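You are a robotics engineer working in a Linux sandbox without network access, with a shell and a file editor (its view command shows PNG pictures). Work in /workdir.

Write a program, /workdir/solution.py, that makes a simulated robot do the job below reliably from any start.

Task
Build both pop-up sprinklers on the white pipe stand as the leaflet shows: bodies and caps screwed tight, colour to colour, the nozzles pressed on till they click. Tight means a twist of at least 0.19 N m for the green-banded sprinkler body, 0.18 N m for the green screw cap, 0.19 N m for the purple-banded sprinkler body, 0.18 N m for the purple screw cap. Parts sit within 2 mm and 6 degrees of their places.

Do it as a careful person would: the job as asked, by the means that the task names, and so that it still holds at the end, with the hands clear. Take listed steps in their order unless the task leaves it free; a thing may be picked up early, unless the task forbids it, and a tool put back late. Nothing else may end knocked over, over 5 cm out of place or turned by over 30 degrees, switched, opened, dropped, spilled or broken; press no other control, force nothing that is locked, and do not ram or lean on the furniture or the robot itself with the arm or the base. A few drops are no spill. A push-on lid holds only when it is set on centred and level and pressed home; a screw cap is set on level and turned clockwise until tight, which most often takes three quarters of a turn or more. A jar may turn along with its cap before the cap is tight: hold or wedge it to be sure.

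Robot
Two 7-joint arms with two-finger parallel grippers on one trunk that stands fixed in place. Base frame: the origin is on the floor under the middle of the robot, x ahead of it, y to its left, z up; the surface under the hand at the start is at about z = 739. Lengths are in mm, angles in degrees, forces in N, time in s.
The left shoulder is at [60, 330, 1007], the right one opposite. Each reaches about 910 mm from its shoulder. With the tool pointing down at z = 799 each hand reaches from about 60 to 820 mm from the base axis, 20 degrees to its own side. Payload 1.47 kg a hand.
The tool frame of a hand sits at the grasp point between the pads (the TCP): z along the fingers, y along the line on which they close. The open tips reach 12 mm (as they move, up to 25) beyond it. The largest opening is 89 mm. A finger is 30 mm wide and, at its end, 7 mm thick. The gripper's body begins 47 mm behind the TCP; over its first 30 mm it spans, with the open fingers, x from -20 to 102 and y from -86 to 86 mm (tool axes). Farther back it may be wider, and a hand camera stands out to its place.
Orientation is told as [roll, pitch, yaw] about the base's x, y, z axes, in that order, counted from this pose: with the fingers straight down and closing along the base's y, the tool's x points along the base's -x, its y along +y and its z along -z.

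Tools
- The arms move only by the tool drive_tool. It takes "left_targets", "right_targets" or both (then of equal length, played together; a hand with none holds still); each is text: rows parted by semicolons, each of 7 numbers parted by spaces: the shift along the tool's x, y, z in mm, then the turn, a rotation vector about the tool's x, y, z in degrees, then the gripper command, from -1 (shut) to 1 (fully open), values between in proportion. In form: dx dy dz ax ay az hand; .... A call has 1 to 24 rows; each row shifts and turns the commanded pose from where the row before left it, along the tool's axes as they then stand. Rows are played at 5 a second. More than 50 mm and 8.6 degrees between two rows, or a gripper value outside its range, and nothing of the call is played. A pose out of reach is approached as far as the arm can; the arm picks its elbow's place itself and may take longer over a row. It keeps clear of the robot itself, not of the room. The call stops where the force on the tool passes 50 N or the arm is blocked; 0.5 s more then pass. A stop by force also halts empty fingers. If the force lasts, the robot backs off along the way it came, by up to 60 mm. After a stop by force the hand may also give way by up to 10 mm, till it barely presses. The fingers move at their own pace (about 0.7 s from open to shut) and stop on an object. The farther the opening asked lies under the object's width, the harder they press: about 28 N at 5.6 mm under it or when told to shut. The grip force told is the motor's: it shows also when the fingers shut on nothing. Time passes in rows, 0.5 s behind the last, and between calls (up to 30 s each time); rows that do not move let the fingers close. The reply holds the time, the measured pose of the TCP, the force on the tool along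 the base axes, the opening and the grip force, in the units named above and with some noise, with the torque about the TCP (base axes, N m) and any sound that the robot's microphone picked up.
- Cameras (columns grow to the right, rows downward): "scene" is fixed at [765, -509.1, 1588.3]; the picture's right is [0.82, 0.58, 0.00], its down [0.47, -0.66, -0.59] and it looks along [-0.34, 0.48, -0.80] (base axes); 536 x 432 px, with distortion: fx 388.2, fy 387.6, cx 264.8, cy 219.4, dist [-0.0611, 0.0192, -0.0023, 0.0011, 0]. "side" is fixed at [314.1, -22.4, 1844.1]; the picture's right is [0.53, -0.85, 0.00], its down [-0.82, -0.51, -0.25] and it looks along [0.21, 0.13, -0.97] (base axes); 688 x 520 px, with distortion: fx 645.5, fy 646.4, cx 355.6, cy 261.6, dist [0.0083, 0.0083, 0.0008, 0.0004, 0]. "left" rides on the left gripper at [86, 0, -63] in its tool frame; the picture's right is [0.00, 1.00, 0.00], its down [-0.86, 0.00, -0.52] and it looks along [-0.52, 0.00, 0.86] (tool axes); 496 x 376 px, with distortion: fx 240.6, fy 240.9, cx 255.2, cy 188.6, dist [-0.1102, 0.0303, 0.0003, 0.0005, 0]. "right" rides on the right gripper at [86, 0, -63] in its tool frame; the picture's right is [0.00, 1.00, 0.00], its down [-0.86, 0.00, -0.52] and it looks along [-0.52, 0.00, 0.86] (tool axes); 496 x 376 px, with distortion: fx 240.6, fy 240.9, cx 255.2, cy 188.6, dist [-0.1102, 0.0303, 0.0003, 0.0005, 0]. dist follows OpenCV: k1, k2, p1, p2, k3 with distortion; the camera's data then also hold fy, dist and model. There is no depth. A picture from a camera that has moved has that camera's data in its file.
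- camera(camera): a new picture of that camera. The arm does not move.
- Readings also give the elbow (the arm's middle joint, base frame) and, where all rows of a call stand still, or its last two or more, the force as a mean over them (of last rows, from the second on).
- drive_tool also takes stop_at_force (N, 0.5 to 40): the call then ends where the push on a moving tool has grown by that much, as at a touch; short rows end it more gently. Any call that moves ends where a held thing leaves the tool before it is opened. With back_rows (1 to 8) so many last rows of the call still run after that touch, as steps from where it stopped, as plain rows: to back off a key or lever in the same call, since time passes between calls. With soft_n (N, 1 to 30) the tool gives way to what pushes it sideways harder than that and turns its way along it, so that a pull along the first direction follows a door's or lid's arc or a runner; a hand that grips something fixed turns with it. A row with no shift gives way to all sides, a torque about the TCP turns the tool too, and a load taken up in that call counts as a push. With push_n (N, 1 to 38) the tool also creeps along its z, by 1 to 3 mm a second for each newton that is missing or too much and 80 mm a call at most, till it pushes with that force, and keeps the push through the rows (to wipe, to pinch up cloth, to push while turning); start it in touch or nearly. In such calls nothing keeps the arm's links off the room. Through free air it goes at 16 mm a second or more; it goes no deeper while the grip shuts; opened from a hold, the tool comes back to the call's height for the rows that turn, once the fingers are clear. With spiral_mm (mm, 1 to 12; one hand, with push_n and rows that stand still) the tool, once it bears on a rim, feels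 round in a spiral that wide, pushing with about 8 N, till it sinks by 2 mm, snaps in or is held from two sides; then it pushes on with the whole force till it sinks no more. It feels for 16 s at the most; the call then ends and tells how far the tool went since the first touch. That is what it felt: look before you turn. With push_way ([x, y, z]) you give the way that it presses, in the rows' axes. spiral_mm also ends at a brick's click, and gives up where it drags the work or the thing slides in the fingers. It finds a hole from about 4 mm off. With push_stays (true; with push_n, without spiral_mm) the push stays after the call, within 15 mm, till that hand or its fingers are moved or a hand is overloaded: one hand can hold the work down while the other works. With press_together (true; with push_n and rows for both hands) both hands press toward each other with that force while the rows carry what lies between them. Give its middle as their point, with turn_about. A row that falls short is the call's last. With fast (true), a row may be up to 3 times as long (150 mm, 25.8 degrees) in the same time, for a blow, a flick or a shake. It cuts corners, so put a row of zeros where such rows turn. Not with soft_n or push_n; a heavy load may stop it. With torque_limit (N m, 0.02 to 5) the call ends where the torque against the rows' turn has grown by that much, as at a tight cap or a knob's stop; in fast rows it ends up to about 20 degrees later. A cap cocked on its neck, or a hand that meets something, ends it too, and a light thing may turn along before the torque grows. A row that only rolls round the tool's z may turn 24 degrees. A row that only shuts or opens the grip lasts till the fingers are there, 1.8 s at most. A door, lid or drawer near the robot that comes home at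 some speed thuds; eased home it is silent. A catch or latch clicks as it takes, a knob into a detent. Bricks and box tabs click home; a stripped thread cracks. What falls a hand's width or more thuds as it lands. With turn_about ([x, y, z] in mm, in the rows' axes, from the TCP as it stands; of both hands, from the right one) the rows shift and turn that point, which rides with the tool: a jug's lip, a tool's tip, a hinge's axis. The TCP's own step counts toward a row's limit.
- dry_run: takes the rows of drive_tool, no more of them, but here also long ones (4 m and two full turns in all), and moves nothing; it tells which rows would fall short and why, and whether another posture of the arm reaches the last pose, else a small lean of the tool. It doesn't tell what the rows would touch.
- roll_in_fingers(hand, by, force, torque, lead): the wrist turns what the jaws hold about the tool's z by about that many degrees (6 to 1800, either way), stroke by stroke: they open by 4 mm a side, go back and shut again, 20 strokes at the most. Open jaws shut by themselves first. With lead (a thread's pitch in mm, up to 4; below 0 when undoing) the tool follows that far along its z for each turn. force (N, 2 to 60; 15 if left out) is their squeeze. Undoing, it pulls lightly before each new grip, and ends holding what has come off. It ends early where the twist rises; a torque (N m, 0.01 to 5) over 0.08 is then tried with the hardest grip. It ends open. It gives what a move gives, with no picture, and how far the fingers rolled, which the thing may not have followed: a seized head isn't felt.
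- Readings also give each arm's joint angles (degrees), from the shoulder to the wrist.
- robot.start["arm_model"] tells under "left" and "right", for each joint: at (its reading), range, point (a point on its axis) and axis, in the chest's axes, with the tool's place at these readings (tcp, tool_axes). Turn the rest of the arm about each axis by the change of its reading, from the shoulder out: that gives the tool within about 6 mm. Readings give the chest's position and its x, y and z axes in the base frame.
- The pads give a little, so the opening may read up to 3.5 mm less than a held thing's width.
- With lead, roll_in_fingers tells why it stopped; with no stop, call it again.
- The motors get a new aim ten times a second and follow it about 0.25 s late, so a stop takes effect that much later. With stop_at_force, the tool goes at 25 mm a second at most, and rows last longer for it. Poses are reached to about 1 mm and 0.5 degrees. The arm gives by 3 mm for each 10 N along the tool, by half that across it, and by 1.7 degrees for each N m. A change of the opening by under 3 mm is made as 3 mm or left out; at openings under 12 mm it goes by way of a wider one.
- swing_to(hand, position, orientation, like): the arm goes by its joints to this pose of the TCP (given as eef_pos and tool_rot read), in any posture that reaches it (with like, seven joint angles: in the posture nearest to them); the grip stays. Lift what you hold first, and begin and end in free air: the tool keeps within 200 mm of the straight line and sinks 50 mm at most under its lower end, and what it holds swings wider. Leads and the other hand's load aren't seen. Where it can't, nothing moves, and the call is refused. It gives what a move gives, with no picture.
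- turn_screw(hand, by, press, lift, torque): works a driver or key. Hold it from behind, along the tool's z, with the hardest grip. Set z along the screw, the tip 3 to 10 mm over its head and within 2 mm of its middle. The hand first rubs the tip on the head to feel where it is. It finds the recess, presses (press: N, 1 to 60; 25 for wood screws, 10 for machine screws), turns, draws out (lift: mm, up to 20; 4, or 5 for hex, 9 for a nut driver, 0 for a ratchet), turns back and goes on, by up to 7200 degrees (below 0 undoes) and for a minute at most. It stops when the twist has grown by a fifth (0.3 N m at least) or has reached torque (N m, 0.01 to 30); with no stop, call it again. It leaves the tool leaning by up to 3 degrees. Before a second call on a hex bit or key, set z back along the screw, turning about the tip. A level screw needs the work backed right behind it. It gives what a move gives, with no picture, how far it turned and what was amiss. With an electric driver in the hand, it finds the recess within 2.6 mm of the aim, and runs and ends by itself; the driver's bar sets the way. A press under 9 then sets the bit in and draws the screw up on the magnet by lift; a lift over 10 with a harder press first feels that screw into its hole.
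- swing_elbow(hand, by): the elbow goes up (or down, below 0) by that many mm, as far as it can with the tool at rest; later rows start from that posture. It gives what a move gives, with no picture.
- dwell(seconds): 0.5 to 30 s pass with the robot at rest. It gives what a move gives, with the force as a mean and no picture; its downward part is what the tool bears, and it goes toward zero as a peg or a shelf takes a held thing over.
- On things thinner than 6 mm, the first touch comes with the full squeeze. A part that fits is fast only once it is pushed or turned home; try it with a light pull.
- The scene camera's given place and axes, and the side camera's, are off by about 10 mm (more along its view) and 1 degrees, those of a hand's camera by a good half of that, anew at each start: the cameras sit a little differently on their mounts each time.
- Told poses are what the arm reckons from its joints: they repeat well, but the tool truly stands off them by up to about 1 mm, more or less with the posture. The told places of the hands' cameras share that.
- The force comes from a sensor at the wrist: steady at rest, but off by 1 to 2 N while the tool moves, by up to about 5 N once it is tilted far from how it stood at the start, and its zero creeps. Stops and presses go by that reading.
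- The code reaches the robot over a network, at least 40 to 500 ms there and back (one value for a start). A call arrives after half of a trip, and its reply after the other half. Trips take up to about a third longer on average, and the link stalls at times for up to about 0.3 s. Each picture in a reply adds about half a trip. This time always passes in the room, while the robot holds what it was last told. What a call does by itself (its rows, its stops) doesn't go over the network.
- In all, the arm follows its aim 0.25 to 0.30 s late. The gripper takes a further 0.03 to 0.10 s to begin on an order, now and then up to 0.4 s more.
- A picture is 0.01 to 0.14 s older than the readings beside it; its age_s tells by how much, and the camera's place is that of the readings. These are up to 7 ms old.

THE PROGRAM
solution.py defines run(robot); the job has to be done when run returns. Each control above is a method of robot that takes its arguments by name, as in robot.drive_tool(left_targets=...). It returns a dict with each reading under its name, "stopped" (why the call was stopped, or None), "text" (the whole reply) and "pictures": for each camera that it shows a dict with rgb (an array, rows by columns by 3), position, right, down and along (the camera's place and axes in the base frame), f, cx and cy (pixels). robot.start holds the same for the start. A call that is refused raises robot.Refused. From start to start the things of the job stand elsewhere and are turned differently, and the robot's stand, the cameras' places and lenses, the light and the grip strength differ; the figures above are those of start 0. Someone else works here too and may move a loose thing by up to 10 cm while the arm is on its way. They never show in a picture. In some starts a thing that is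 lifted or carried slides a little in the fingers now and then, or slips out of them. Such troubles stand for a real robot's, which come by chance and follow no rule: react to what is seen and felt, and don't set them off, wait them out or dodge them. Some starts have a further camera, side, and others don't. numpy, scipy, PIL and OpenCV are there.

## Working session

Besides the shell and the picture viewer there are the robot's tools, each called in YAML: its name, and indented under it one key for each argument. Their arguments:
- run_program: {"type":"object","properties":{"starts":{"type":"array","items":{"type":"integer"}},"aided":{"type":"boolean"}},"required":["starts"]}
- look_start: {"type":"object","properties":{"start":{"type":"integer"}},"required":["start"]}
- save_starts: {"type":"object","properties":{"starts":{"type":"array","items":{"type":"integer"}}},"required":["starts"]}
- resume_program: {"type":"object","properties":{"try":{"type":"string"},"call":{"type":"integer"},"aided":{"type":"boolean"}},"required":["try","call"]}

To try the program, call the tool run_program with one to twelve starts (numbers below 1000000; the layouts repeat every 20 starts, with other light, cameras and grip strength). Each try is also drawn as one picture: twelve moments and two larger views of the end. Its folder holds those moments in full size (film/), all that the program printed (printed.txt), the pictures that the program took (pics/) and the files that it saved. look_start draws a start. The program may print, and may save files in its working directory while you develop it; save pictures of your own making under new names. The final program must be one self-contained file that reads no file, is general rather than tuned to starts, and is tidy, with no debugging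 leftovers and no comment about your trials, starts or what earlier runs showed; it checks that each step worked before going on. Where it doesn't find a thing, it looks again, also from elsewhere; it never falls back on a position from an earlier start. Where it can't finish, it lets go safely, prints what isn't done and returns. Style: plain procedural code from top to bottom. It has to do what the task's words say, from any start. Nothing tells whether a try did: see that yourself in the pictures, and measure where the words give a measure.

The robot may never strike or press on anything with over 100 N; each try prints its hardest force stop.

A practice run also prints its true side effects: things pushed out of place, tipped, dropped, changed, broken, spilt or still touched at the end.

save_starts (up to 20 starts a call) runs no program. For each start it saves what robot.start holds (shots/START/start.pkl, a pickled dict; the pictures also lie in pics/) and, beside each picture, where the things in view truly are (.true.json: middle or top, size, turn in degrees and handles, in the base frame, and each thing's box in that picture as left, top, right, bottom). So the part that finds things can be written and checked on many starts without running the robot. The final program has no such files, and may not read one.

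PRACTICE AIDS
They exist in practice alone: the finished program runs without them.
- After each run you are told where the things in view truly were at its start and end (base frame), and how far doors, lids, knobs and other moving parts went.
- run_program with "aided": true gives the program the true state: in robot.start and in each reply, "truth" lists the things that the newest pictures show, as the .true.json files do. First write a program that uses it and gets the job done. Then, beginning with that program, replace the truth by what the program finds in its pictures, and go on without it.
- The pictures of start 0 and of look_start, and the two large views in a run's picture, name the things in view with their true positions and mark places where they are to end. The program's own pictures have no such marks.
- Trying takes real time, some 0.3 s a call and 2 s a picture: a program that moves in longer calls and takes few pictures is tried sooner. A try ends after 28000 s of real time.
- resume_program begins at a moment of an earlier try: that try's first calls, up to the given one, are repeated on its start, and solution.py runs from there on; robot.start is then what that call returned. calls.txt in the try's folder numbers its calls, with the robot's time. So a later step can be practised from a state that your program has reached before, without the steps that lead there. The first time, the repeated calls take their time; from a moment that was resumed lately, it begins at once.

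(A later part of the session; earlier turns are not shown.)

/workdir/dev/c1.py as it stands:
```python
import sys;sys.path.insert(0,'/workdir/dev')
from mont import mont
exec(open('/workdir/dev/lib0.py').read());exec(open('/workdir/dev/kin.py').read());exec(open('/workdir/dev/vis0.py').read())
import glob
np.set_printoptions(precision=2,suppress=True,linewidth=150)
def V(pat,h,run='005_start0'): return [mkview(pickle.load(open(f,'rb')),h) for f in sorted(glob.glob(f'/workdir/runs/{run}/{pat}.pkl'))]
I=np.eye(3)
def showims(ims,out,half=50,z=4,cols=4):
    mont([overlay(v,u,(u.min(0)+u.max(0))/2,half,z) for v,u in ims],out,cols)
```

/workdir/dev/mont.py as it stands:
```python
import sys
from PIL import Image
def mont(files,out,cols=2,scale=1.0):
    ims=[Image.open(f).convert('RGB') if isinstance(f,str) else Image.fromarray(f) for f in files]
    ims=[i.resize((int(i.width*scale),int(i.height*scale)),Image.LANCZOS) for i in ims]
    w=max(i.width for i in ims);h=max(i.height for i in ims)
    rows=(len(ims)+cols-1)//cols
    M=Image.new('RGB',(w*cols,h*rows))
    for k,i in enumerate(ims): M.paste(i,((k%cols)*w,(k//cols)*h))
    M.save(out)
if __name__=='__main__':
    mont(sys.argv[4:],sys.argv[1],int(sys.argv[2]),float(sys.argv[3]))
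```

```bash
cd /workdir && cat src/c_motion.py src/d_vision.py
```

```text
# ---------------------------------------------------------------- reach and clearance

def wrap(angle):
    return (angle + 180) % 360 - 180


def heading(vector):
    return np.degrees(np.arctan2(vector[1], vector[0]))


def spin(axis, angle):
    """Rotation matrices about the x, y or z axis."""
    return Rotation.from_rotvec(np.multiply.outer(np.radians(angle), np.eye(3)['xyz'.index(axis)])).as_matrix()


def axes(pose):
    return Rotation.from_euler('ZXY', [pose[3], pose[4], -pose[5]], degrees=True).as_matrix() * [1, -1, -1]


def shifted(pose, shift):
    return pose + np.r_[shift, 0, 0, 0]


def reading(hand, name):
    return np.array(world.readings[f'{hand}_{name}'], float)


def hand_pose(hand):
    told = Rotation.from_euler('xyz', reading(hand, 'tool_rot'), degrees=True).as_matrix()
    angles = Rotation.from_matrix(told * [-1, -1, 1]).as_euler('ZXY', degrees=True)
    return np.r_[reading(hand, 'eef_pos'), angles * [1, 1, -1]]


def to_polar(hand, pose):
    """A pose as the shoulder sees it: distance, bearing, height, yaw from that bearing, lean, tilt."""
    away = pose[:2] - SHOULDER[hand][:2]
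    return np.r_[norm(away), heading(away), pose[2], wrap(pose[3] - heading(away)), pose[4:]]


def from_polar(hand, polar):
    place = SHOULDER[hand] + polar[0] * spin('z', polar[1])[:, 0]
    return np.r_[place[:2], polar[2], polar[1] + polar[3], polar[4:]]


def posture(hand, pose):
    """Joint angles with the elbow up and no joint near its limit, or None if there are none."""
    roll = to_polar(hand, pose)[3]
    q7 = np.tile(np.arange(-72, 73, 3.) - roll, 2)
    branch = np.repeat([1, -1], len(q7) // 2)
    wrist = (axes(pose) * [-1, -1, 1]) @ spin('z', -q7)
    span = pose[:3] - wrist @ [-76, 0, 246.8] - SHOULDER[hand]
    bend = ((span ** 2).sum(1) - 297.67 ** 2 - 351.16 ** 2) / (2 * 297.67 * 351.16)
    q4 = 22.91 + np.degrees(np.arccos(np.clip(bend, -1, 1)))
    in_forearm = spin('y', -q4) @ [52.5, 0, 293] + [-77.5, 0, 342.5]
    in_wrist = np.einsum('nij,ni->nj', wrist, span)
    flex = in_forearm[:, 2] / np.hypot(in_wrist[:, 0], in_wrist[:, 2])
    q6 = wrap(heading([in_wrist[:, 2], -in_wrist[:, 0]]) + branch * np.degrees(np.arccos(np.clip(flex, -1, 1))))
    forearm = wrist @ spin('y', -q6)
    q5 = wrap(180 * (in_forearm[:, 0] < 0) - heading(np.einsum('nij,ni->jn', forearm, span)))
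    upper = forearm @ spin('z', -q5) @ spin('y', -q4)
    sign = np.where(upper[:, 2, 0] <= 0, 1, -1)
    q2 = sign * np.degrees(np.arccos(np.clip(upper[:, 2, 2], -1, 1)))
    joints = np.c_[heading(sign * upper[:, :2, 2].T), q2, heading(sign * upper[:, 2, :2].T * [[-1], [1]]), q4, q5, q6, q7]
    elbow_drop = abs(upper[:, 2, 1])
    fine = ((abs(flex) < 1) & (elbow_drop < 0.5) & (q4 > 36) & (q4 < 166)
            & (abs(q5) < 110) & (q6 > -60) & (q6 < 165) & (abs(q7) < 163))
    if abs(roll) > 166 or not fine.any():
        return None
    best = joints[fine][np.argmin((elbow_drop + abs(q5) / 300)[fine])]
    best[::2] *= -SIDE[hand]
    return best


def tip_length(opening):
    """How far the finger tips reach beyond the TCP."""
    return np.sqrt(55 ** 2 - (opening / 2 - 8.9) ** 2) - 30.04


def hand_boxes(opening):
    """Low and high corners of boxes around one half of the hand, in its own axes, finger first."""
    pad, tip = opening / 2, tip_length(opening)
    return np.array([[[-15, pad, tip - 12], [16.5, pad + 7.5, tip + 1]],
                     [[-15, pad, tip - 58], [16.5, pad + 15, tip - 10]],
                     [[-20, 0, -80], [20, pad + 42, tip - 57]],
                     [[-40, 0, -175], [40, 66, -74]],
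                     [[20, 0, -110], [103, 22, -47]],
                     [[-55, 0, -300], [55, 55, -175]]])


def ground_gaps(pose, opening):
    """Height of each of the hand's boxes over the table."""
    rise = axes(pose)[2]
    rise[1] = -abs(rise[1])
    return pose[2] + (hand_boxes(opening) * rise).min(1).sum(1) - world.table


def clearance(pose, opening, obstacles, load=None):
    """Least distance from the hand, and from the part that it carries, to the obstacle points."""
    local = (obstacles - pose[:3]) @ axes(pose)
    local = local[(abs(local - [0, 0, -90]) < [170, 140, 260]).all(1)]
    boxes = hand_boxes(opening)
    folded = np.c_[local[:, 0], abs(local[:, 1]), local[:, 2]][:, None]
    beyond = np.maximum(boxes[:, 0] - folded, folded - boxes[:, 1])
    gap = (norm(np.maximum(beyond, 0), axis=2) + np.minimum(beyond.max(2), 0)).min(initial=40)
    if load is not None:
        along = (local - load.foot) @ load.axis
        aside = norm(np.cross(local - load.foot, load.axis), axis=1) - load.kind.radius
        past = np.maximum(-along, along - load.kind.length)
        gap = np.hypot(np.maximum(aside, 0), np.maximum(past, 0)).min(initial=gap)
    return min(gap, ground_gaps(pose, opening)[2:].min())


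# ---------------------------------------------------------------- moving

def drive(hand, poses, **options):
    """Plays one row for each step from pose to pose; the first pose is where the hand stands."""
    command = np.clip(2 * world.opening[hand] / WIDE_OPEN - 1, -1, 1)
    rows = []
    for before, after in zip(poses, poses[1:]):
        turn = Rotation.from_matrix(axes(before).T @ axes(after)).as_rotvec(degrees=True)
        row = np.r_[(after - before)[:3] @ axes(before), turn, command]
        rows.append(' '.join(f'{value:.3f}' for value in row))
    for first in range(0, len(rows), 24):
        reply = world.robot.drive_tool(**{f'{hand}_targets': ';'.join(rows[first:first + 24])}, **options)
        world.readings.update(reply)
        if reply['stopped']:
            break
    return reply


def move(hand, goal, step=30, **options):
    """Goes to a near pose in a straight line."""
    start = hand_pose(hand)
    change = np.r_[goal[:3] - start[:3], wrap(goal[3:] - start[3:])]
    count = int(max(norm(change[:3]) / step, abs(change[3:]).sum() / 8)) + 1
    return drive(hand, np.linspace(start, start + change, count + 1), **options)


def settle(hand, goal, tolerance=0.35):
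    """Goes to a near pose and takes out what the arm misses it by."""
    move(hand, goal, 15)
    for _ in range(8):
        here = hand_pose(hand)
        miss = (goal - here)[:3]
        if norm(miss * [1, 1, 0.4]) < tolerance:
            break
        move(hand, shifted(here, 0.6 * miss))
    return norm((goal - hand_pose(hand))[:3]) < 3


def grip(hand, opening):
    world.opening[hand] = opening
    drive(hand, [hand_pose(hand)] * 2)
    return float(reading(hand, 'gripper_width'))


def sweep(hand, start, end):
    """Poses, a row apart, that lead round the shoulder from one polar pose to another."""
    change = abs(end - start)
    way = norm([change[0], np.radians(change[1]) * max(start[0], end[0]), change[2]])
    turn = abs((end - start)[[1, 3]].sum()) + change[4:].sum()
    return [from_polar(hand, polar) for polar in np.linspace(start, end, int(max(way / 35, turn / 8.3)) + 2)]


def raised(hand, polar, height, level):
    """That polar pose lifted to a height, pointing down if asked, and drawn in as far as the reach needs."""
    polar = np.r_[polar[:2], max(polar[2], height), polar[3], polar[4:] * (not level)]
    for distance in np.linspace(polar[0], 470, 12):
        polar[0] = distance
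        if posture(hand, from_polar(hand, polar)) is not None:
            break
    return polar


def route(hand, goal, load):
    """The legs of the lowest way up, across and down that keeps clear of everything known."""
    obstacles, opening = obstacle_points(), float(reading(hand, 'gripper_width'))
    start, end = to_polar(hand, hand_pose(hand)), to_polar(hand, goal)
    options = []
    for height in world.table + np.arange(110 + (load.kind.length if load else 0), 420, 30):
        corners = [start, raised(hand, start, height, False), raised(hand, start, height, True),
                   raised(hand, end, height, True), raised(hand, end, height, False), end]
        legs = [sweep(hand, *pair) for pair in zip(corners, corners[1:])]
        spare = min(clearance(pose, opening, obstacles, load) - margin
                    for leg, margin in zip(legs[1:4], (20, 30, 20)) for pose in leg)
        options.append((spare, legs))
        if spare >= 0:
            break
    return [leg for leg in max(options, key=lambda option: option[0])[1] if norm(leg[-1] - leg[0]) > 2]


def swing(hand, goal):
    """Goes to a pose in free air by the joints, which also brings the arm into its usual posture."""
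    angles = Rotation.from_matrix(axes(goal) * [-1, 1, -1]).as_euler('xyz', degrees=True)
    joints = posture(hand, goal)
    if joints is None:
        return False
    try:
        world.readings.update(world.robot.swing_to(hand=hand, position=goal[:3].tolist(),
                                                   orientation=angles.tolist(), like=joints.tolist()))
    except world.robot.Refused:
        return False
    return arrived(hand, goal)


def arrived(hand, goal):
    miss = hand_pose(hand) - goal
    return norm(miss[:3]) < 8 and norm(wrap(miss[3:])) < 4


def travel(hand, goal, load=None):
    """Takes the hand to any pose, after the other one has gone aside."""
    other = HANDS[hand == 'left']
    if SIDE[other] * hand_pose(other)[1] < 520 and SIDE[hand] * goal[1] < 520:
        park(other)
    for leg in route(hand, goal, load):
        drive(hand, sweep(hand, to_polar(hand, hand_pose(hand)), to_polar(hand, leg[-1])))
        if not arrived(hand, leg[-1]):
            log('FELL SHORT', hand, leg[-1].round(), hand_pose(hand).round(), reading(hand, 'joint angles'), world.readings['stopped'])  #DEV
            if not swing(hand, leg[-1]):
                return False
    return True


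def park(hand):
    travel(hand, np.array([380, 560 * SIDE[hand], world.table + 310, 35 * SIDE[hand], 0, 0]))


# ---------------------------------------------------------------- cameras and outlines

def make_view(hand, shot):
    return SimpleNamespace(hand=hand, image=shot['rgb'].astype(np.float32), place=np.array(shot['position']),
                           turn=np.c_[shot['right'], shot['down'], shot['along']], lens=shot['dist'],
                           focal=np.array([shot['f'], shot['fy']]), middle=np.array([shot['cx'], shot['cy']]),
                           pose=hand_pose(hand), opening=float(reading(hand, 'gripper_width')),
                           free=np.ones(shot['rgb'].shape[:2], np.uint8), colours=None)


def take_view(hand):
    world.readings.update(world.robot.dwell(seconds=0.5))
    return make_view(hand, world.robot.camera(camera=hand)['pictures'][hand])


def eye(view):
    return view.place + view.turn @ world.mount[view.hand][:3]


def project(view, points, mount=None):
    """Pixels of points in the base frame; mount is the camera's shift and turn from its told place."""
    mount = world.mount[view.hand] if mount is None else mount
    seen = ((points - view.place) @ view.turn - mount[:3]) @ cv2.Rodrigues(np.radians(mount[3:]))[0]
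    flat = seen[..., :2] / np.maximum(seen[..., 2:], 5)
    k1, k2, p1, p2, k3 = view.lens
    square = np.minimum(flat[..., :1] ** 2 + flat[..., 1:] ** 2, 3)
    stretch = 1 + square * (k1 + square * (k2 + square * k3)) + 2 * flat @ [[p2], [p1]]
    return (flat * stretch + square * [p2, p1]) * view.focal + view.middle


def cover(view, points):
    """Marks the pixels behind a convex body as hidden."""
    hull = cv2.convexHull(project(view, points).round().astype(np.int32))
    cv2.fillConvexPoly(view.free, hull, 0)
    cv2.polylines(view.free, [hull], True, 0, 5)


def cover_fingers(view):
    for box, side in product(hand_boxes(view.opening)[:3], (1, -1)):
        box = np.maximum(box, [-99, view.opening / 2, -99])
        cover(view, np.array(list(product(*box.T))) * [1, side, 1] @ axes(view.pose).T + view.pose[:3])
    view.free[:3] = view.free[-45:] = view.free[:, :3] = view.free[:, -3:] = 0
    return view


def lookup(image, pixels):
    index = np.clip(pixels + 0.5, 0, [image.shape[1] - 1, image.shape[0] - 1]).astype(int)
    return image[index[..., 1], index[..., 0]]


def frame_along(axis):
    """A rotation whose z is that axis and whose y is level."""
    return spin('z', heading(axis)) @ spin('y', np.degrees(np.arccos(np.clip(axis[2], -1, 1))))


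def rod_outline(tubes, viewer):
    """Points and tangents of the rims and flanks of a stack of tubes that the viewer can see."""
    ring = spin('z', np.arange(3.75, 360, 7.5))
    points, tangents = [], []
    for outer, inner, low, high, _ in tubes:
        for radius, height in product({outer, inner} - {0}, (low, high)):
            points.append(ring[:, :, 0] * radius + height * UP)
            tangents.append(ring[:, :, 1])
        spread = np.degrees(np.arccos(outer / max(norm(viewer[:2]), outer)))
        heights = np.linspace(low, high, int(min(high - low, 20)) + 2)[1:-1, None]
        for flank in spin('z', heading(viewer) + np.array([spread, -spread]))[:, :, 0]:
            points.append(flank * outer + heights * UP)
            tangents.append(np.ones_like(heights) * UP)
    points, tangents = np.vstack(points), np.vstack(tangents)
    rays = viewer - points
    run = (rays[:, :2] ** 2).sum(1) + 1e-9
    nearest = -(points * rays)[:, :2].sum(1) / run
    visible = np.ones(len(points), bool)
    for outer, _, low, high, _ in tubes:
        half = np.sqrt(np.maximum(nearest ** 2 - ((points[:, :2] ** 2).sum(1) - (0.99 * outer) ** 2) / run, 0))
        slab = np.sort(([low + 0.04, high - 0.04] - points[:, 2:]) / (rays[:, 2:] + 1e-9))
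        visible &= np.minimum(nearest + half, slab[:, 1]) <= np.maximum(np.maximum(nearest - half, slab[:, 0]), 0)
    return points[visible], tangents[visible]


def outline(rods, viewer):
    pieces = []
    for foot, axis, tubes in rods:
        turn = frame_along(axis)
        points, tangents = rod_outline(tubes, (viewer - foot) @ turn)
        pieces.append([points @ turn.T + foot, tangents @ turn.T])
    return np.concatenate(pieces, axis=1)


def finger_outline(opening):
    pieces = []
    for (start, end, count), side in product(FINGER_EDGES[:6 if opening < 55 else 4], (1, -1)):
        points = (np.linspace(start, end, count) + [0, opening / 2, tip_length(opening)]) * [1, side, 1]
        pieces.append([points, np.gradient(points, axis=0)])
    return np.concatenate(pieces, axis=1)


def nearest_edges(view, pixels, normals, reach):
    """How far along each normal the likeliest edge lies, and how strong it is."""
    steps = np.arange(-reach - 1.5, reach + 1.51, 0.5)
    profile = 0
    for aside in (-1, 0, 1):
        line = (pixels + aside * normals[:, ::-1] * [-1, 1])[:, None] + steps[:, None] * normals[:, None]
        profile += cv2.remap(view.image, line.astype(np.float32), None, cv2.INTER_CUBIC, borderMode=cv2.BORDER_REPLICATE)
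    slope = norm(profile[:, 3:] - profile[:, :-3], axis=2) / 7.8
    before, here, after, steps = slope[:, :-2], slope[:, 1:-1], slope[:, 2:], steps[2:-3] + 0.25
    merit = (here >= before) * (here > after) * (here > 2) * np.sqrt(here) * np.exp(-(steps / reach) ** 2)
    best = np.arange(len(pixels)), merit.argmax(1)
    between = 0.25 * (before - after)[best] / np.minimum((before - 2 * here + after)[best], -1e-6)
    return steps[best[1]] + np.clip(between, -0.25, 0.25), here[best] * (merit[best] > 0)


def edge_normals(view, points, tangents, mount=None):
    along = project(view, points + 0.1 * tangents, mount) - project(view, points, mount)
    return along[:, ::-1] * [1, -1] / (norm(along, axis=1, keepdims=True) + 1e-12)


def edge_votes(view, points, tangents, shifts):
    """How well an outline lies on the picture's edges at each of many shifts."""
    rise, run = np.gradient(cv2.GaussianBlur(np.sqrt(view.image), (0, 0), 1.2), axis=(0, 1))
    normals, votes = edge_normals(view, points, tangents), np.zeros(len(shifts))
    for point, normal in zip(points, normals):
        if lookup(view.free, project(view, point)):
            pixels = project(view, point + shifts)
            votes += np.sqrt(norm(lookup(run, pixels) * normal[0] + lookup(rise, pixels) * normal[1], axis=1))
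    return votes


def grid(half, step, size):
    """Points round zero, a step apart, in so many dimensions."""
    return np.array(list(product(np.arange(-half, half + step / 2, step), repeat=size)))


def fit(sightings, start, spread, reaches):
    """Changes the values till the outlines lie on the edges in the pictures.

    A sighting is a view, a function that gives an outline as a viewer sees it, and a function that
    turns the values into that outline's turn and origin and the camera's mount.  Returns the
    values and, for each sighting, the share of its outline that lies on an edge.
    """
    def pixels_of(view, place, points, values):
        turn, origin, mount = place(values)
        return project(view, points @ turn.T + origin, mount)

    start, spread = np.array(start, float), np.array(spread, float)
    values, nudges = start.copy(), np.eye(len(start)) * 0.01
    for reach in reaches:
        slopes, misses, weights, support = [np.zeros((0, len(start)))], [[]], [[]], []
        for view, shape, place in sightings:
            turn, origin, mount = place(values)
            points, tangents = shape((eye(view) - origin) @ turn)
            pixels = pixels_of(view, place, points, values)
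            free = lookup(view.free, pixels) > 0
            if free.sum() < max(12, 0.25 * len(free)):
                support.append(np.nan)
                continue
            points, pixels = points[free], pixels[free]
            normals = edge_normals(view, points @ turn.T + origin, tangents[free] @ turn.T, mount)
            miss, strength = nearest_edges(view, pixels, normals, reach)
            slopes.append(np.transpose([((pixels_of(view, place, points, values + nudge) - pixels) * normals).sum(1)
                                        for nudge in nudges]) / 0.01)
            misses.append(miss)
            weights.append(np.minimum(strength / 10, 1))
            support.append(np.mean(np.minimum(strength / 5, 1) * (abs(miss) < 0.8)))
        slopes, misses, weights = np.vstack(slopes), np.concatenate(misses), np.concatenate(weights)
        change = np.zeros(len(start))
        for _ in range(6):
            trust = slopes.T * weights ** 2 / (1 + ((misses - slopes @ change) / (0.22 * reach)) ** 2)
            change = np.linalg.solve(trust @ slopes + np.diag(spread ** -2), trust @ misses + (start - values) / spread ** 2)
        values += change
    return values, np.array(support)


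def finger_sighting(view, first):
    """The hand's own fingers, for a fit whose values hold the camera's mount from that index on."""
    shape = finger_outline(view.opening)
    bare = SimpleNamespace(**vars(view))
    bare.free = np.pad(np.ones_like(view.free)[3:-3, 3:-3], 3)
    return bare, lambda viewer: shape, lambda values: (axes(view.pose), view.pose[:3], values[first:first + 6])


def mount_from_fingers(views):
    """Where a hand's camera sits on its mount, from the fingers that it sees, and how well they fit."""
    sightings, shifts, votes = [finger_sighting(view, 0) for view in views], grid(21, 1.5, 3) * [1, 1, 1.5], 0
    for view, _, _ in sightings:
        points, tangents = finger_outline(view.opening) @ axes(view.pose).T
        votes += edge_votes(view, points + view.pose[:3], tangents, -shifts @ view.turn.T)
    fits = [fit(sightings, np.r_[shift, 0, 0, 0], [10, 10, 20, 1, 1, 1], (5, 4, 3, 2, 2))
            for shift in shifts[np.argsort(-votes)[:8]]]
    mount, support = max(fits, key=lambda result: result[1].mean())
    return mount, support.mean()
```

```bash
cd /workdir && cat src/e_search.py dev/t9.py dev/off.py dev/d2.py
```

```text
# ---------------------------------------------------------------- finding things by colour

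CELL, CORNER, CELLS = 3, np.array([120, -840]), np.array([360, 560])
COLOURS = ('green', 'purple', 'red', 'yellow', 'white', 'dark', 'grey', 'wood', 'wire', 'light', 'any', 'bare')


def ramp(values, start, end):
    return np.clip((values - start) / (end - start), 0, 1)


def tones(view):
    """Brightness, redness and blueness of each pixel, as logarithms."""
    return np.log(view.image + 8) @ np.float32([[1 / 3, 1, 0], [1 / 3, -1, -1], [1 / 3, 0, 1]])


def table_tone(views):
    points = np.c_[grid(1, 0.05, 2) * [120, 450] + [510, 0], np.full(41 ** 2, world.table)]
    return np.median(np.vstack([lookup(tones(view), project(view, points))[lookup(view.free, project(view, points)) > 0]
                                for view in views]), axis=0)


def colours_of(view):
    """How much each pixel looks like each colour, judged against the table round it; last, if it is seen at all."""
    if view.colours is None:
        tone, ground = tones(view), world.tone[view.hand]
        small = cv2.resize(tone, None, fx=0.25, fy=0.25, interpolation=cv2.INTER_AREA)
        for width in (1.5, 1, 1):
            alike = np.exp(-(((small - ground) / [0.2, 0.05, 0.08] / width) ** 2).sum(2))
            alike *= cv2.resize(view.free, alike.shape[::-1])
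            sums = cv2.GaussianBlur(np.dstack([alike[..., None] * small + ground / 30, alike + 1 / 30]), (0, 0), 8)
            ground = sums[..., :3] / sums[..., 3:]
        level, red, blue = np.moveaxis(tone - cv2.resize(ground, tone.shape[1::-1]), 2, 0)
        green, purple = ramp(-red, 0.25, 0.4), ramp(blue + np.minimum(red, 0.1), 0.25, 0.4)
        scarlet, yellow = ramp(red - blue.clip(0), 0.22, 0.4), ramp(-blue, 0.28, 0.42) * (1 - green)
        wood = ramp(red - blue, 0.03, 0.1) * (1 - scarlet)
        plain = ramp(blue - red, 0.07, 0.2) * (1 - green) * (1 - purple)
        grain = cv2.GaussianBlur(abs(level - cv2.GaussianBlur(level, (0, 0), 1.5)), (0, 0), 1.5)
        dark = ramp(-level, 0.4, 0.7) * (1 - green) * (1 - wood)
        grey, light = plain * ramp(-level, 0, 0.2) * ramp(level, -1.2, -0.8), plain * ramp(level, -0.35, 0)
        wire = ramp(blue - red, 0.02, 0.12) * ramp(grain, 0.01, 0.04) * (1 - green) * (1 - purple)
        white = ramp(blue - red, 0.05, 0.15) * ramp(level, 0.05, 0.22) * (1 - purple)
        anything = np.minimum(plain + dark + green + purple + scarlet + yellow, 1)
        view.colours = np.dstack([green, purple, scarlet, yellow, white, dark, grey, np.maximum(wood, wire), wire, light,
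                                  anything, 1 - anything, np.ones_like(level)]).astype(np.float32) * view.free[..., None]
    return view.colours


def colour_layer(views, height):
    """The colours that the views agree on, for each cell of a level plane over the table."""
    coarse = np.dstack(np.indices(CELLS // 8) * 8 + 3.5) * CELL + CORNER
    coarse = np.dstack([coarse, np.full(CELLS // 8, world.table + height)])
    total = sum(cv2.remap(colours_of(view), cv2.resize(np.float32(project(view, coarse)), CELLS[::-1].tolist()),
                          None, cv2.INTER_LINEAR) for view in views)
    return np.uint8(250 * np.moveaxis(total[..., :-1] / np.maximum(total[..., -1:], 1.5), 2, 0)).copy()


def probes(kind, height, pitch):
    """Points, colours and weights: points on a resting thing count for it, points on the table round it against it."""
    points = np.vstack([points for points, _ in kind.patches]) @ spin('y', pitch).T + height * UP
    colours = np.concatenate([[COLOURS.index(colour)] * len(points) for points, colour in kind.patches])
    around = (points[:, None] * [1, 1, 0] + 8 * spin('z', np.arange(0, 360, 45))[:, :, 0]).reshape(-1, 3)
    around, ground = kind.beside or (around[KDTree(points * [1, 1, 0.001]).query(around)[0] > 7.3], 'any')
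    inner, outer = (np.random.default_rng(0).permutation(len(some))[:120] for some in (points, around))
    weights = np.bincount(colours[inner])[colours[inner]] ** -0.5
    return (np.r_[points[inner], around[outer]], np.r_[colours[inner], [COLOURS.index(ground)] * len(outer)],
            np.r_[weights / weights.sum(), np.full(len(outer), -1 / len(outer))])


def search(kind, rest, layer, vacant):
    """The best match for a kind of thing in one of its ways to rest."""
    def best(seeds, steps):
        scores = sum(weight / 250 * cells.take(seeds + step, mode='clip') for cells, step, weight in zip(maps, steps, weights))
        return seeds[scores.argmax()], scores.max()

    points, colours, weights = probes(kind, *rest)
    maps = [(layer(4 * round(point[2] / 4))[colour] * (vacant | (weight < 0))).ravel()
            for point, colour, weight in zip(points, colours, weights)]
    anchor = np.lexsort((norm(points, axis=1), colours, weights < 0))[0]
    seeds = np.flatnonzero(ndimage.maximum_filter(maps[anchor].reshape(CELLS), 3) > 80)
    yaws = [0] if kind.role and rest[1] % 180 == 0 else kind.yaws
    seeds = np.random.default_rng(0).permutation(np.r_[0, seeds])[:500000 // len(yaws)]
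    found, near = [], np.int_(grid(6, 1, 2)) @ [CELLS[1], 1]
    for yaw in yaws:
        steps = np.rint((points - points[anchor]) @ spin('z', yaw).T / CELL).astype(int) @ [CELLS[1], 1, 0]
        seed, score = best(best(seeds, steps)[0] + near, steps)
        place = np.array(divmod(seed, CELLS[1])) * CELL + CORNER - (spin('z', yaw) @ points[anchor])[:2]
        found.append(SimpleNamespace(kind=kind, foot=np.r_[place, world.table + rest[0]],
                                     turn=spin('z', yaw) @ spin('y', rest[1]), score=score))
    return max(found, key=lambda thing: thing.score)


def placed(thing, points):
    return np.array(points) @ thing.turn.T + thing.foot


def skin(thing):
    return placed(thing, np.vstack([points for points, _ in thing.kind.patches]))


def footprint(points):
    """The cells under a convex body."""
    cells = np.int32(np.rint((points[:, :2] - CORNER) / CELL))[:, ::-1]
    return cv2.fillConvexPoly(np.zeros(CELLS, np.uint8), cv2.convexHull(cells.copy()), 1) > 0


def vacant_cells(things):
    """The cells of the table top that these things leave free."""
    taken = np.any([footprint(placed(thing, points)) for thing in things for points, _ in thing.kind.patches], axis=0)
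    return world.top & ~world.clutter & ~ndimage.maximum_filter(taken, 5)


def thing_sighting(view, thing, first, mount=lambda values: None):
    """A thing in a view, for a fit whose values hold its shift and its turn from that index on."""
    def place(values):
        turn = cv2.Rodrigues(np.radians(values[first + 3:first + 6]))[0]
        return turn @ thing.turn, thing.foot + values[first:first + 3], mount(values)
    return view, partial(outline, thing.kind.rods), place


def refined(thing, views, spread=(3, 3, 0.3, 0.01, 0.01, 3), reaches=(3, 2, 1.5, 1.5)):
    """The thing, moved till its outline lies on the edges in the views."""
    sightings = [thing_sighting(view, thing, 0) for view in views]
    values, support = fit(sightings, np.zeros(6), spread, reaches)
    turn, foot, _ = sightings[0][2](values)
    return SimpleNamespace(**{**vars(thing), 'foot': foot, 'turn': turn, 'support': np.nansum(support) / max(np.isfinite(support).sum(), 1)})
exec(open('/workdir/dev/off.py').read())
kit=make_kit(); props=make_props()
def match(t,k): return all(x in t['name'] for x in k.name.split())
def centre(t):
    if t.kind.role: return t.foot+t.turn[:,2]*t.kind.length/2
    return placed(t,[0,dict(stand=15,leaflet=96).get(t.kind.name,0),0])
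ims=[]
for s in map(int,sys.argv[1:]):
    sv,fg,st,T=load(s); t0=time.time(); world.mount={h:np.zeros(6) for h in HANDS}; world.table=740.
    for i,h in enumerate(HANDS): world.mount[h]=mount_from_fingers([sv[6*i],fg[i]])[0]+[0,.6,0,.35,0,0]
    for v in sv: cover_fingers(v)
    world.tone={h:table_tone([v for v in sv if v.hand==h]) for h in HANDS}
    everywhere=np.ones(CELLS,bool)
    stand=refined(search(props.stand,(0,0),cache(partial(colour_layer,sv)),everywhere),sv,(5,5,10,.01,.01,3),(6,5,4,3,2,1.5))
    world.table=stand.foot[2]
    layer=cache(partial(colour_layer,sv))
    tb=search(props.table,(0,0),layer,everywhere); rim=placed(tb,np.r_[border(1390,5,375),border(-1390,745,375)]); world.top=footprint(rim)
    lf=search(props.leaflet,(0,0),layer,ndimage.minimum_filter(world.top,30))
    for v in sv:
        m=cv2.fillPoly(np.zeros_like(v.free),[np.int32(project(v,rim))],1)
        cv2.fillConvexPoly(m,cv2.convexHull(np.int32(project(v,placed(lf,sheet(430,(-2,0),(193,270)))))),0)
        v.colours*=m[...,None]
    layer=cache(partial(colour_layer,sv))
    world.clutter=ndimage.maximum_filter(ndimage.minimum_filter((layer(0)[COLOURS.index('bare')]<100)&world.top,20),34)
    world.top=ndimage.maximum_filter(world.top,9)
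    things=[lf,stand]; lf.all=[lf.score]; stand.all=[stand.score,stand.support]
    order=['body','cap','nozzle','stem','seal','holder','spring','filter']
    for k in sorted([props.holder]*2+kit['purple']+kit['green'],key=lambda k:order.index(k.name.split()[-1])):
        vac=vacant_cells([t for t in things if not(k.role and t.kind.name=='holder')]); R=[refined(search(k,r,layer,vac),sv) for r in k.rests]
        b=max(R,key=lambda t:t.score+t.support+.15*(t.turn[2,2]>.5)*(k.role!='body')); things.append(b); b.all=[t.score for t in R]+[t.support for t in R]
    solid=[t for t in things if t.kind.role in('cap','nozzle','stem','seal')]+[stand]
    sg=[finger_sighting(v,6*HANDS.index(v.hand)) for v in fg+[sv[0],sv[6]]]*20
    sg+=[thing_sighting(v,t,12+6*i,lambda x,j=6*HANDS.index(v.hand):x[j:j+6]) for i,t in enumerate(solid) for v in sv]
    t1=time.time(); x,sup=fit(sg,np.r_[world.mount['left'],world.mount['right'],np.zeros(6*len(solid))],[5,5,5,1,1,1]*2+[3,3,3,.01,.01,1]*len(solid),(4,3,2,1.5,1.5))
    print('BA',round(time.time()-t1),x[:6]-world.mount['left'],x[6:12]-world.mount['right'],'z',x[14::6]+[t.foot[2]-T[0]['foot_top_z'][0] for t in solid],np.nanmean(sup).round(2))
    pickle.dump((world.mount,x,[(t.kind.name,t.foot,t.turn) for t in things],world.table),open(f'/workdir/v/det{s}.pkl','wb'))
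    print('START',s,round(time.time()-t0,1),'table',round(world.table-T[0]['foot_top_z'][0],1),round(tb.score,2))
    L=layer(0); im=np.dstack([L[COLOURS.index('any')]]*3)//2; im[...,2]+=np.uint8(~vacant_cells(things))*120; im=cv2.resize(im,None,fx=2,fy=2)[::-1,::-1].copy(); ims.append(im)
    if os.environ.get('HOLD'):
        ims.pop(); hd=min([t for t in things if t.kind.name=='holder'],key=lambda t:t.foot[1])
        for v in sv[8:12]: ims.append(overlay(v,project(v,placed(hd,outline(hd.kind.rods,(eye(v)-hd.foot)@hd.turn)[0])),half=50,z=4))
        v=sv[6]; ims.append(overlay(v,project(v,finger_outline(v.opening)[0]@axes(v.pose).T+v.pose[:3]),half=133,z=1.5)); print(world.mount)
    px=lambda p:tuple(int(x) for x in ((CELLS-.5-(np.array(p[:2])-CORNER)/CELL)*2)[::-1])
    for t in T: cv2.circle(im,px(t['centre']),2,(0,255,0),-1)
    for b in things:
        k=b.kind; c=[t for t in T if match(t,k)]
        vac=vacant_cells([t for t in things if not(k.role and t.kind.name=='holder')])
        e=min([norm((centre(b)-t['centre'])[:2]) for t in c],default=np.nan)
        F=[search(k,r,layer,vac) for r in k.rests]
        if k.role: F=[refined(f,sv) for f in F]
        f=max(F,key=lambda f:f.score); cv2.putText(im,k.name,px(centre(b)),0,.4,(255,255,0))
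        if f.score>b.score-.15 and k.role: cv2.putText(im,k.name,px(centre(f)),0,.4,(255,0,0))
        if os.environ.get('ALL') or e>4 or f.score>b.score-.15:
            print(f'  {k.name:14s} err {e:6.1f}',np.array(b.all),'false',np.array([f.score for f in F]+[getattr(f,'support',0) for f in F]),centre(f).round()[:2],'' if e<8 else centre(b).round(),flush=True)
mont(ims,'/workdir/v/a.png',*((5,1) if os.environ.get('HOLD') else (2,.8)))
import glob,pickle,time,sys,os
for f in sorted(glob.glob('/workdir/src/[a-y]_*.py')): exec(compile(open(f).read(),f,'exec'))
sys.path.insert(0,'/workdir/dev')
from mont import mont
np.set_printoptions(suppress=True,precision=2,linewidth=200)
def log(*a): print(*a)
def loadview(f,h=None):
    d=pickle.load(open(f,'rb')); h=h or ('left' if 'left' in os.path.basename(f) else 'right')
    world.readings=d['last']; v=make_view(h,d['pic']); v.truth=d['truth']
    R=v.turn@Rotation.from_euler('zyx',[90,-31.13,0],degrees=True).as_matrix().T
    v.pose=np.r_[v.place-R@dict(left=[87,.33,-62.85],right=[85.5,0,-62.35])[h],Rotation.from_matrix(R*[1,-1,-1]).as_euler('ZXY',degrees=True)*[1,1,-1]]
    return v
def rundir(s): return glob.glob(f'/workdir/runs/01[456]_start{s}')[0]
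def load(s):
    D=rundir(s); g=lambda p:[loadview(f) for f in sorted(glob.glob(f'{D}/{p}.pkl'))]
    return g('sv_*'),g('fing_*'),g('st_*'),pickle.load(open(D+'/truth.pkl','rb'))
def overlay(v,uv,cen=None,half=60,z=6,uv2=None):
    if cen is None: cen=(uv.min(0)+uv.max(0))/2
    x0,y0=int(cen[0])-half,int(cen[1])-half
    M=np.array([[z,0,-(x0-.5)*z-.5],[0,z,-(y0-.5)*z-.5]],float)
    im=cv2.warpAffine(v.image.astype(np.uint8),M,(int(2*half*z),int(2*half*z)),flags=cv2.INTER_CUBIC)
    for U,col in ((uv,(255,0,0)),(uv2,(0,255,255))):
        if U is None: continue
        for p in U@M[:,:2].T+M[:,2]:
            if np.abs(p).max()<1e4: cv2.circle(im,(int(round(p[0])),int(round(p[1]))),1,col,-1)
    return im
def ortho(v,origin,yaw,z,half=(160,140),res=.4):
    a,b=np.meshgrid(np.arange(-half[0],half[0],res),-np.arange(-half[1],half[1],res))
    P=np.stack([a,b,0*a+z],-1)@spin('z',yaw).T+origin
    u=project(v,P).astype(np.float32)
    return cv2.remap(v.image,u,None,cv2.INTER_CUBIC).clip(0,255).astype(np.uint8)
def tubes_of(n):
    if 'stem' in n: return stem_tubes(99 if 'short' in n else 134)
    if 'spring' in n: return spring_tubes(59.5 if 'short' in n else 94.5)
    if 'cap' in n: return cap_tubes(n.split()[0])
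    if 'spray' in n: return nozzle_tubes(n.split()[0])
    if 'seal' in n: return SEAL_TUBES
    if 'filter' in n: return FILTER_TUBES
    if 'body' in n: return body_tubes(85 if 'green' in n else 120,n.split('-')[0])
import pickle
def log(*a): print(f"[{world.readings['time_s']:.0f}]",*a,file=open('log.txt','a'))
def snap(c,name):
    world.readings.update(world.robot.dwell(seconds=0.5)); r=world.robot.camera(camera=c)
    for t in r.get('truth',[]): world.truth[(t['name'],round(t['centre'][0]/20),round(t['centre'][1]/20))]=t
    pickle.dump(dict(pic=r['pictures'][c],truth=r.get('truth'),last={k:v for k,v in world.readings.items() if k not in('pictures','truth')}),open(name+'.pkl','wb'))
    return r
def obstacle_points():
    P=[]
    for t in world.truth.values():
        sx,sy,sz=t['size']
        g=np.array(list(product(np.linspace(-sx/2,sx/2,int(sx/20)+2),np.linspace(-sy/2,sy/2,int(sy/20)+2),[sz/2])))
        if 'leaflet' in t['name']:
            w=g@spin('z',t['yaw']).T; s=np.sign((spin('z',t['yaw'])@[0,1,0])[0]); g[:,2]=s*g[:,1]/sy*sz
        P.append(g@spin('z',t['yaw']).T+t['centre'])
    return np.vstack(P)
def run(robot):
    world.robot=robot; world.readings=dict(robot.start); world.opening=dict(left=88.7,right=88.7)
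    world.truth={(t['name'],round(t['centre'][0]/20),round(t['centre'][1]/20)):t for t in robot.start['truth']}
    world.table=740.
    for h in HANDS: log(h,swing(h,np.array([380,560*SIDE[h],1090,35*SIDE[h],0,0.])))
    for h in HANDS:
        for i,(x,y,yaw,t) in enumerate([(640,470,15,31),(640,150,0,31),(400,160,0,31),(370,160,-165,15),(400,480,0,31),(370,480,165,15)]):
            ok=travel(h,np.array([x,y*SIDE[h],1070,yaw*SIDE[h],0,t])); log(h,i,ok,reading(h,'joint angles'))
            snap(h,f'sv_{h}{i}')
            if i==0: grip(h,20); snap(h,f'fing_{h}'); grip(h,88.7)
        st=[t for t in world.truth.values() if 'stand' in t['name']][0]
        u=spin('z',st['yaw'])[:,0]; posts=[st['centre']+u*s for s in(-60,60)]
        p=min(posts,key=lambda p:norm((p-SHOULDER[h])[:2])); b=heading(p-SHOULDER[h]); O=obstacle_points()
        for i,rel in enumerate((-120,0,120)):
            for z in range(120,320,20):
                g=np.r_[p[:2],740+z,b+rel,0,0]
                if clearance(g,88.7,O)>25: break
            log(h,'close',g.round(),travel(h,g),reading(h,'joint angles')); snap(h,f'st_{h}{i}')
        park(h)
    pickle.dump(list(world.truth.values()),open('truth.pkl','wb'))
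```

```bash
cd /workdir && cat dev/man0.py dev/f1.py dev/f2.py dev/mont.py; ls runs | tail -40
```

```text
def tipz(w): return 12+np.sqrt(55**2-(w/2-8.9)**2)-42.04
def precise(h,p,R,tol=.3,n=8):
    p=np.array(p,float); move(h,p,R,settle=1)
    for i in range(n):
        p0,Ra=pose(h); e=p-p0
        if np.linalg.norm(e[:2])<tol and abs(e[2])<2*tol: break
        play(h,[np.r_[Ra.T@e*.6,0,0,0]])
    print('  precise',i,np.round(p-pose(h)[0],1))
def park(h): swing(h,[350,SHOULDER[h][1]*1.6,1050],ori(np.sign(SHOULDER[h][1])*30,0))
def pick(h,xy,ztip,w,yaw=None,opening=None,close=0,hi=960):
    R=ori(azim(h,xy) if yaw is None else yaw,0); p=np.r_[xy[:2],ztip+tipz(w)]
    swing(h,[p[0],p[1],hi],R); grip(h,opening or w+20)
    precise(h,p+[0,0,25],R,1); precise(h,p,R); rep(h,'before'); grip(h,w+5); grip(h,close); rep(h,'gripped')
    move(h,p+[0,0,15],step=5); move(h,[p[0],p[1],hi]); rep(h,'lifted')
    return p,R
def putback(h,p,R,w,hi=960):
    swing(h,[p[0],p[1],hi],R); move(h,p+[0,0,8],R); move(h,p-[0,0,4],R,step=2,stop_at_force=4); rep(h,'down'); grip(h,w+20); move(h,[p[0],p[1],hi])
def extra(r): print('   >>',[l for l in r['text'].split('\n') if not l.startswith(('left_','right_','chest','time_s'))])
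def where(name,near=None,c='scene'):
    T=[t for t in S.robot.camera(camera=c)['truth'] if t['name'].startswith(name)]
    if near is not None: T.sort(key=lambda t:np.linalg.norm(np.array(t['centre'][:2])-near))
    for t in T[:1]: print('   truth',t['name'],t['centre'],t['yaw'],t['tilt'],t['foot_top_z'])
    return T[0] if T else None
def rep(h, tag=''):
    r=S.last
    print(tag, 't',r['time_s'],'p', r[h+'_eef_pos'], 'r', r[h+'_tool_rot'], 'F', r[h+'_ft_force'], 'T', r[h+'_ft_torque'], 'w', r[h+'_gripper_width'], r[h+'_gripper_force'], (r['stopped'] or '')[:110],[l for l in r['text'].split('\n') if not l.startswith(('left','right','chest','time_s','stopped'))] or '')
CAL=dict(left=[-2.78,2.72,10.01,0.02,0.26,-0.19],right=[2.45,-0.66,5.47,0.23,0.39,-0.11])
def see(h,name,t0,tubes,reaches=(5,4,3,2,1.5)):
    p=snap(h,name); v=mkview(dict(pic=p,last=S.last),h)
    par,ims,st=ba([(v,'C',lambda p:(np.eye(3),np.r_[p['t'],t0[2]],tubes))],dict(C=CAL[h],t=t0[:2]),['t'],reaches)
    u=ims[0][1]; cv2.imwrite(name+'_fit.png',overlay(v,u,(u.min(0)+u.max(0))/2,75,3)[...,::-1])
    print('   see',name,np.round(t0[:2],1),np.round(par['t'],2),np.round(st[0,:2],2)); return par['t']
def pick2(h,name,tubes,zt,w,yaw,hi,near=None,opening=None):
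    for k in range(3):
        t=where(name,near); xy=np.array(t['centre'][:2]); R=ori(yaw,0)
        swing(h,np.r_[xy,hi],R); grip(h,opening or w+22); move(h,np.r_[xy,t['foot_top_z'][1]+32],R,settle=1)
        if np.linalg.norm(np.array(where(name,near,h)['centre'][:2])-xy)<2: break
    xy=see(h,name.replace(' ','_'),np.r_[xy,739],tubes,(2,1.5))
    p=np.r_[xy,739+zt+tipz(w)]; precise(h,p,R); grip(h,w+5); grip(h,0); rep(h,'gripped')
    p0,Ra=pose(h); off=Ra.T@(np.r_[xy,739]-p0); print('   off',off.round(2))
    move(h,p+[0,0,15],step=5); move(h,[p[0],p[1],hi]); return off
def present(h,off,G,ztop,tubes,name,yaw,hi,gap=22):
    R=ori(yaw,0); p=np.r_[G,ztop+gap]-R@off
    swing(h,np.r_[p[:2],max(hi,p[2])],R); move(h,p,R,settle=1)
    G=see(h,name,np.r_[G,ztop],tubes)
    precise(h,np.r_[G,ztop+2]-R@off,R); return G,R
def lower(h,off,G,z,R,f=4,step=2):
    r=move(h,np.r_[G,z]-R@off,R,step=step,stop_at_force=f); rep(h,'lower'); p0,Ra=pose(h); b=p0+Ra@off
    print('   bottom at',np.round(b[:2]-G,1),round(b[2]-739,1)); return r
def brief(h,tag,zo):
    r=S.last; print(tag,'b',np.round(np.array(r[h+'_eef_pos'])-[0,0,739+zo],1),'r',r[h+'_tool_rot'],'F',r[h+'_ft_force'],'T',r[h+'_ft_torque'],r[h+'_gripper_width'],(r['stopped'] or '')[:70],[l for l in r['text'].split('\n') if not l.startswith(('left','right','chest','time_s','stopped'))] or '')
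exec(open('/workdir/dev/c1.py').read());exec(open('/workdir/dev/man0.py').read())
par=pickle.load(open('/workdir/dev/par2.pkl','rb'))
ims=[]
for pat,h,c,cen in (('fing_left_88','left','L',(100,310)),('fing_right_88','right','R',(410,310)),('fing_left_50','left','L',(160,300)),('fing_right_20','right','R',(300,300))):
    v=V(pat,h)[0]; w=v['w']; X=[]
    segs=[((15,1,0),(15,7,0)),((15,7,0),(15,7,-20)),((15,0,-1),(-15,0,-1)),((-15,0,-1),(-15,0,-35))]
    for s in(1,-1):
        for a,b in segs: X.append((np.linspace(a,b,8)+[0,w/2,tipz(w)])*[1,s,1])
    X=np.vstack(X)@v['tR'].T+v['tp']
    v['rgb']=(255*(v['rgb']/255)**.55).astype(np.uint8)
    ims.append(overlay(v,proj(v,par[c],X),cen,80,5))
mont(ims,'/workdir/v/a.png',2)
exec(open('/workdir/dev/c1.py').read());exec(open('/workdir/dev/man0.py').read())
par=pickle.load(open('/workdir/dev/par2.pkl','rb'))
def fpts(v,d):
    w=v['w'];X=[];T=[]
    segs=[((13,2.5,d[0]),(13,6,d[0]),5),((d[7],d[1],-4),(d[7],d[1],-14),8),((9,d[2],d[3]),(-9,d[2],d[3]),10),((d[4],d[2],-7),(d[4],d[2],-28),14)]
    if w<55: segs+=[((7,8.8,d[5]),(7,11.5,d[5]),3),((d[8],d[6],-18),(d[8],d[6],-33),10)]
    for s in(1,-1):
        for a,b,n in segs: X.append((np.linspace(a,b,n)+[0,w/2,tipz(w)])*[1,s,1]); T.append(np.tile((np.array(b)-a)*[1,s,1]*.01,(n,1)))
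    return np.vstack(X)@v['tR'].T+v['tp'],np.vstack(T)@v['tR'].T
def fit(vs,get,x0,prior):
    x=np.array(x0,float)
    for reach in(12,12,8,6,4,3,2,2):
        cor=[]
        for v in vs:
            c,d=get(v,x);X,T=fpts(v,d);u=proj(v,c,X);t=proj(v,c,X+T)-u;n=np.c_[t[:,1],-t[:,0]]/np.linalg.norm(t,axis=1)[:,None]
            off,g=edges(v,u,n,reach); cor.append((u+off[:,None]*n,n,(g>8)&(u[:,1]<372)))
        def res(x):
            return np.concatenate([((proj(v,get(v,x)[0],fpts(v,get(v,x)[1])[0])-q)*n).sum(1)*ok for v,(q,n,ok) in zip(vs,cor)]+[(x-x0)/prior])
        r=least_squares(res,x,loss='cauchy',f_scale=reach/4);x=r.x
    return x,np.sqrt((r.fun**2).mean()),np.sqrt(np.diag(np.linalg.inv(r.jac.T@r.jac)))*.3
VS={h:[v for v in V(f'fing_{h}_*',h) if v['w']>5] for h in('left','right')}
C={'left':par['L'],'right':par['R']}
d0=np.array([-.5,7,0,-1.5,-14,-14,13,15,7.])
D={}
for k,vs in (('left',VS['left']),('right',VS['right']),('both',VS['left']+VS['right'])):
    D[k],e,_=fit(vs,lambda v,x:(C[v['h']],x),d0,50);print(k,D[k],e)
for h,o in(('left','right'),('right','left')):
    print(h,C[h])
    for sel in ([88],[88,20],[88,50,20],[88,70,50,34,20]):
        vs=[v for v in VS[h] if int(v['w']) in sel]
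        x,e,s=fit(vs,lambda v,x:(x,D[o]),np.zeros(6),np.array([10,10,20,1,1,1]))
        v=vs[0];X=np.array([[0,0,20],[0,0,60],[0,0,150],[-100,0,300]])@v['tR'].T+v['tp']
        print('  ',sel,x,round(e,2),s,'px',(proj(v,x,X)-proj(v,C[h],X)).ravel())
import sys
from PIL import Image
def mont(files,out,cols=2,scale=1.0):
    ims=[Image.open(f).convert('RGB') if isinstance(f,str) else Image.fromarray(f) for f in files]
    ims=[i.resize((int(i.width*scale),int(i.height*scale)),Image.LANCZOS) for i in ims]
    w=max(i.width for i in ims);h=max(i.height for i in ims)
    rows=(len(ims)+cols-1)//cols
    M=Image.new('RGB',(w*cols,h*rows))
    for k,i in enumerate(ims): M.paste(i,((k%cols)*w,(k//cols)*h))
    M.save(out)
if __name__=='__main__':
    mont(sys.argv[4:],sys.argv[1],int(sys.argv[2]),float(sys.argv[3]))
004_start0
005_start0
006_start0
007_start0
008_start0
009_start0
010_start0
011_start0
012_start0
013_start0
014_start20
014_start21
014_start22
014_start23
014_start24
014_start25
014_start26
014_start27
015_start28
015_start29
015_start30
015_start31
015_start32
015_start33
015_start34
015_start35
015_start36
015_start37
015_start38
015_start39
016_start42
016_start43
016_start45
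016_start46
016_start47
016_start48
016_start49
016_start52
016_start55
016_start56
```

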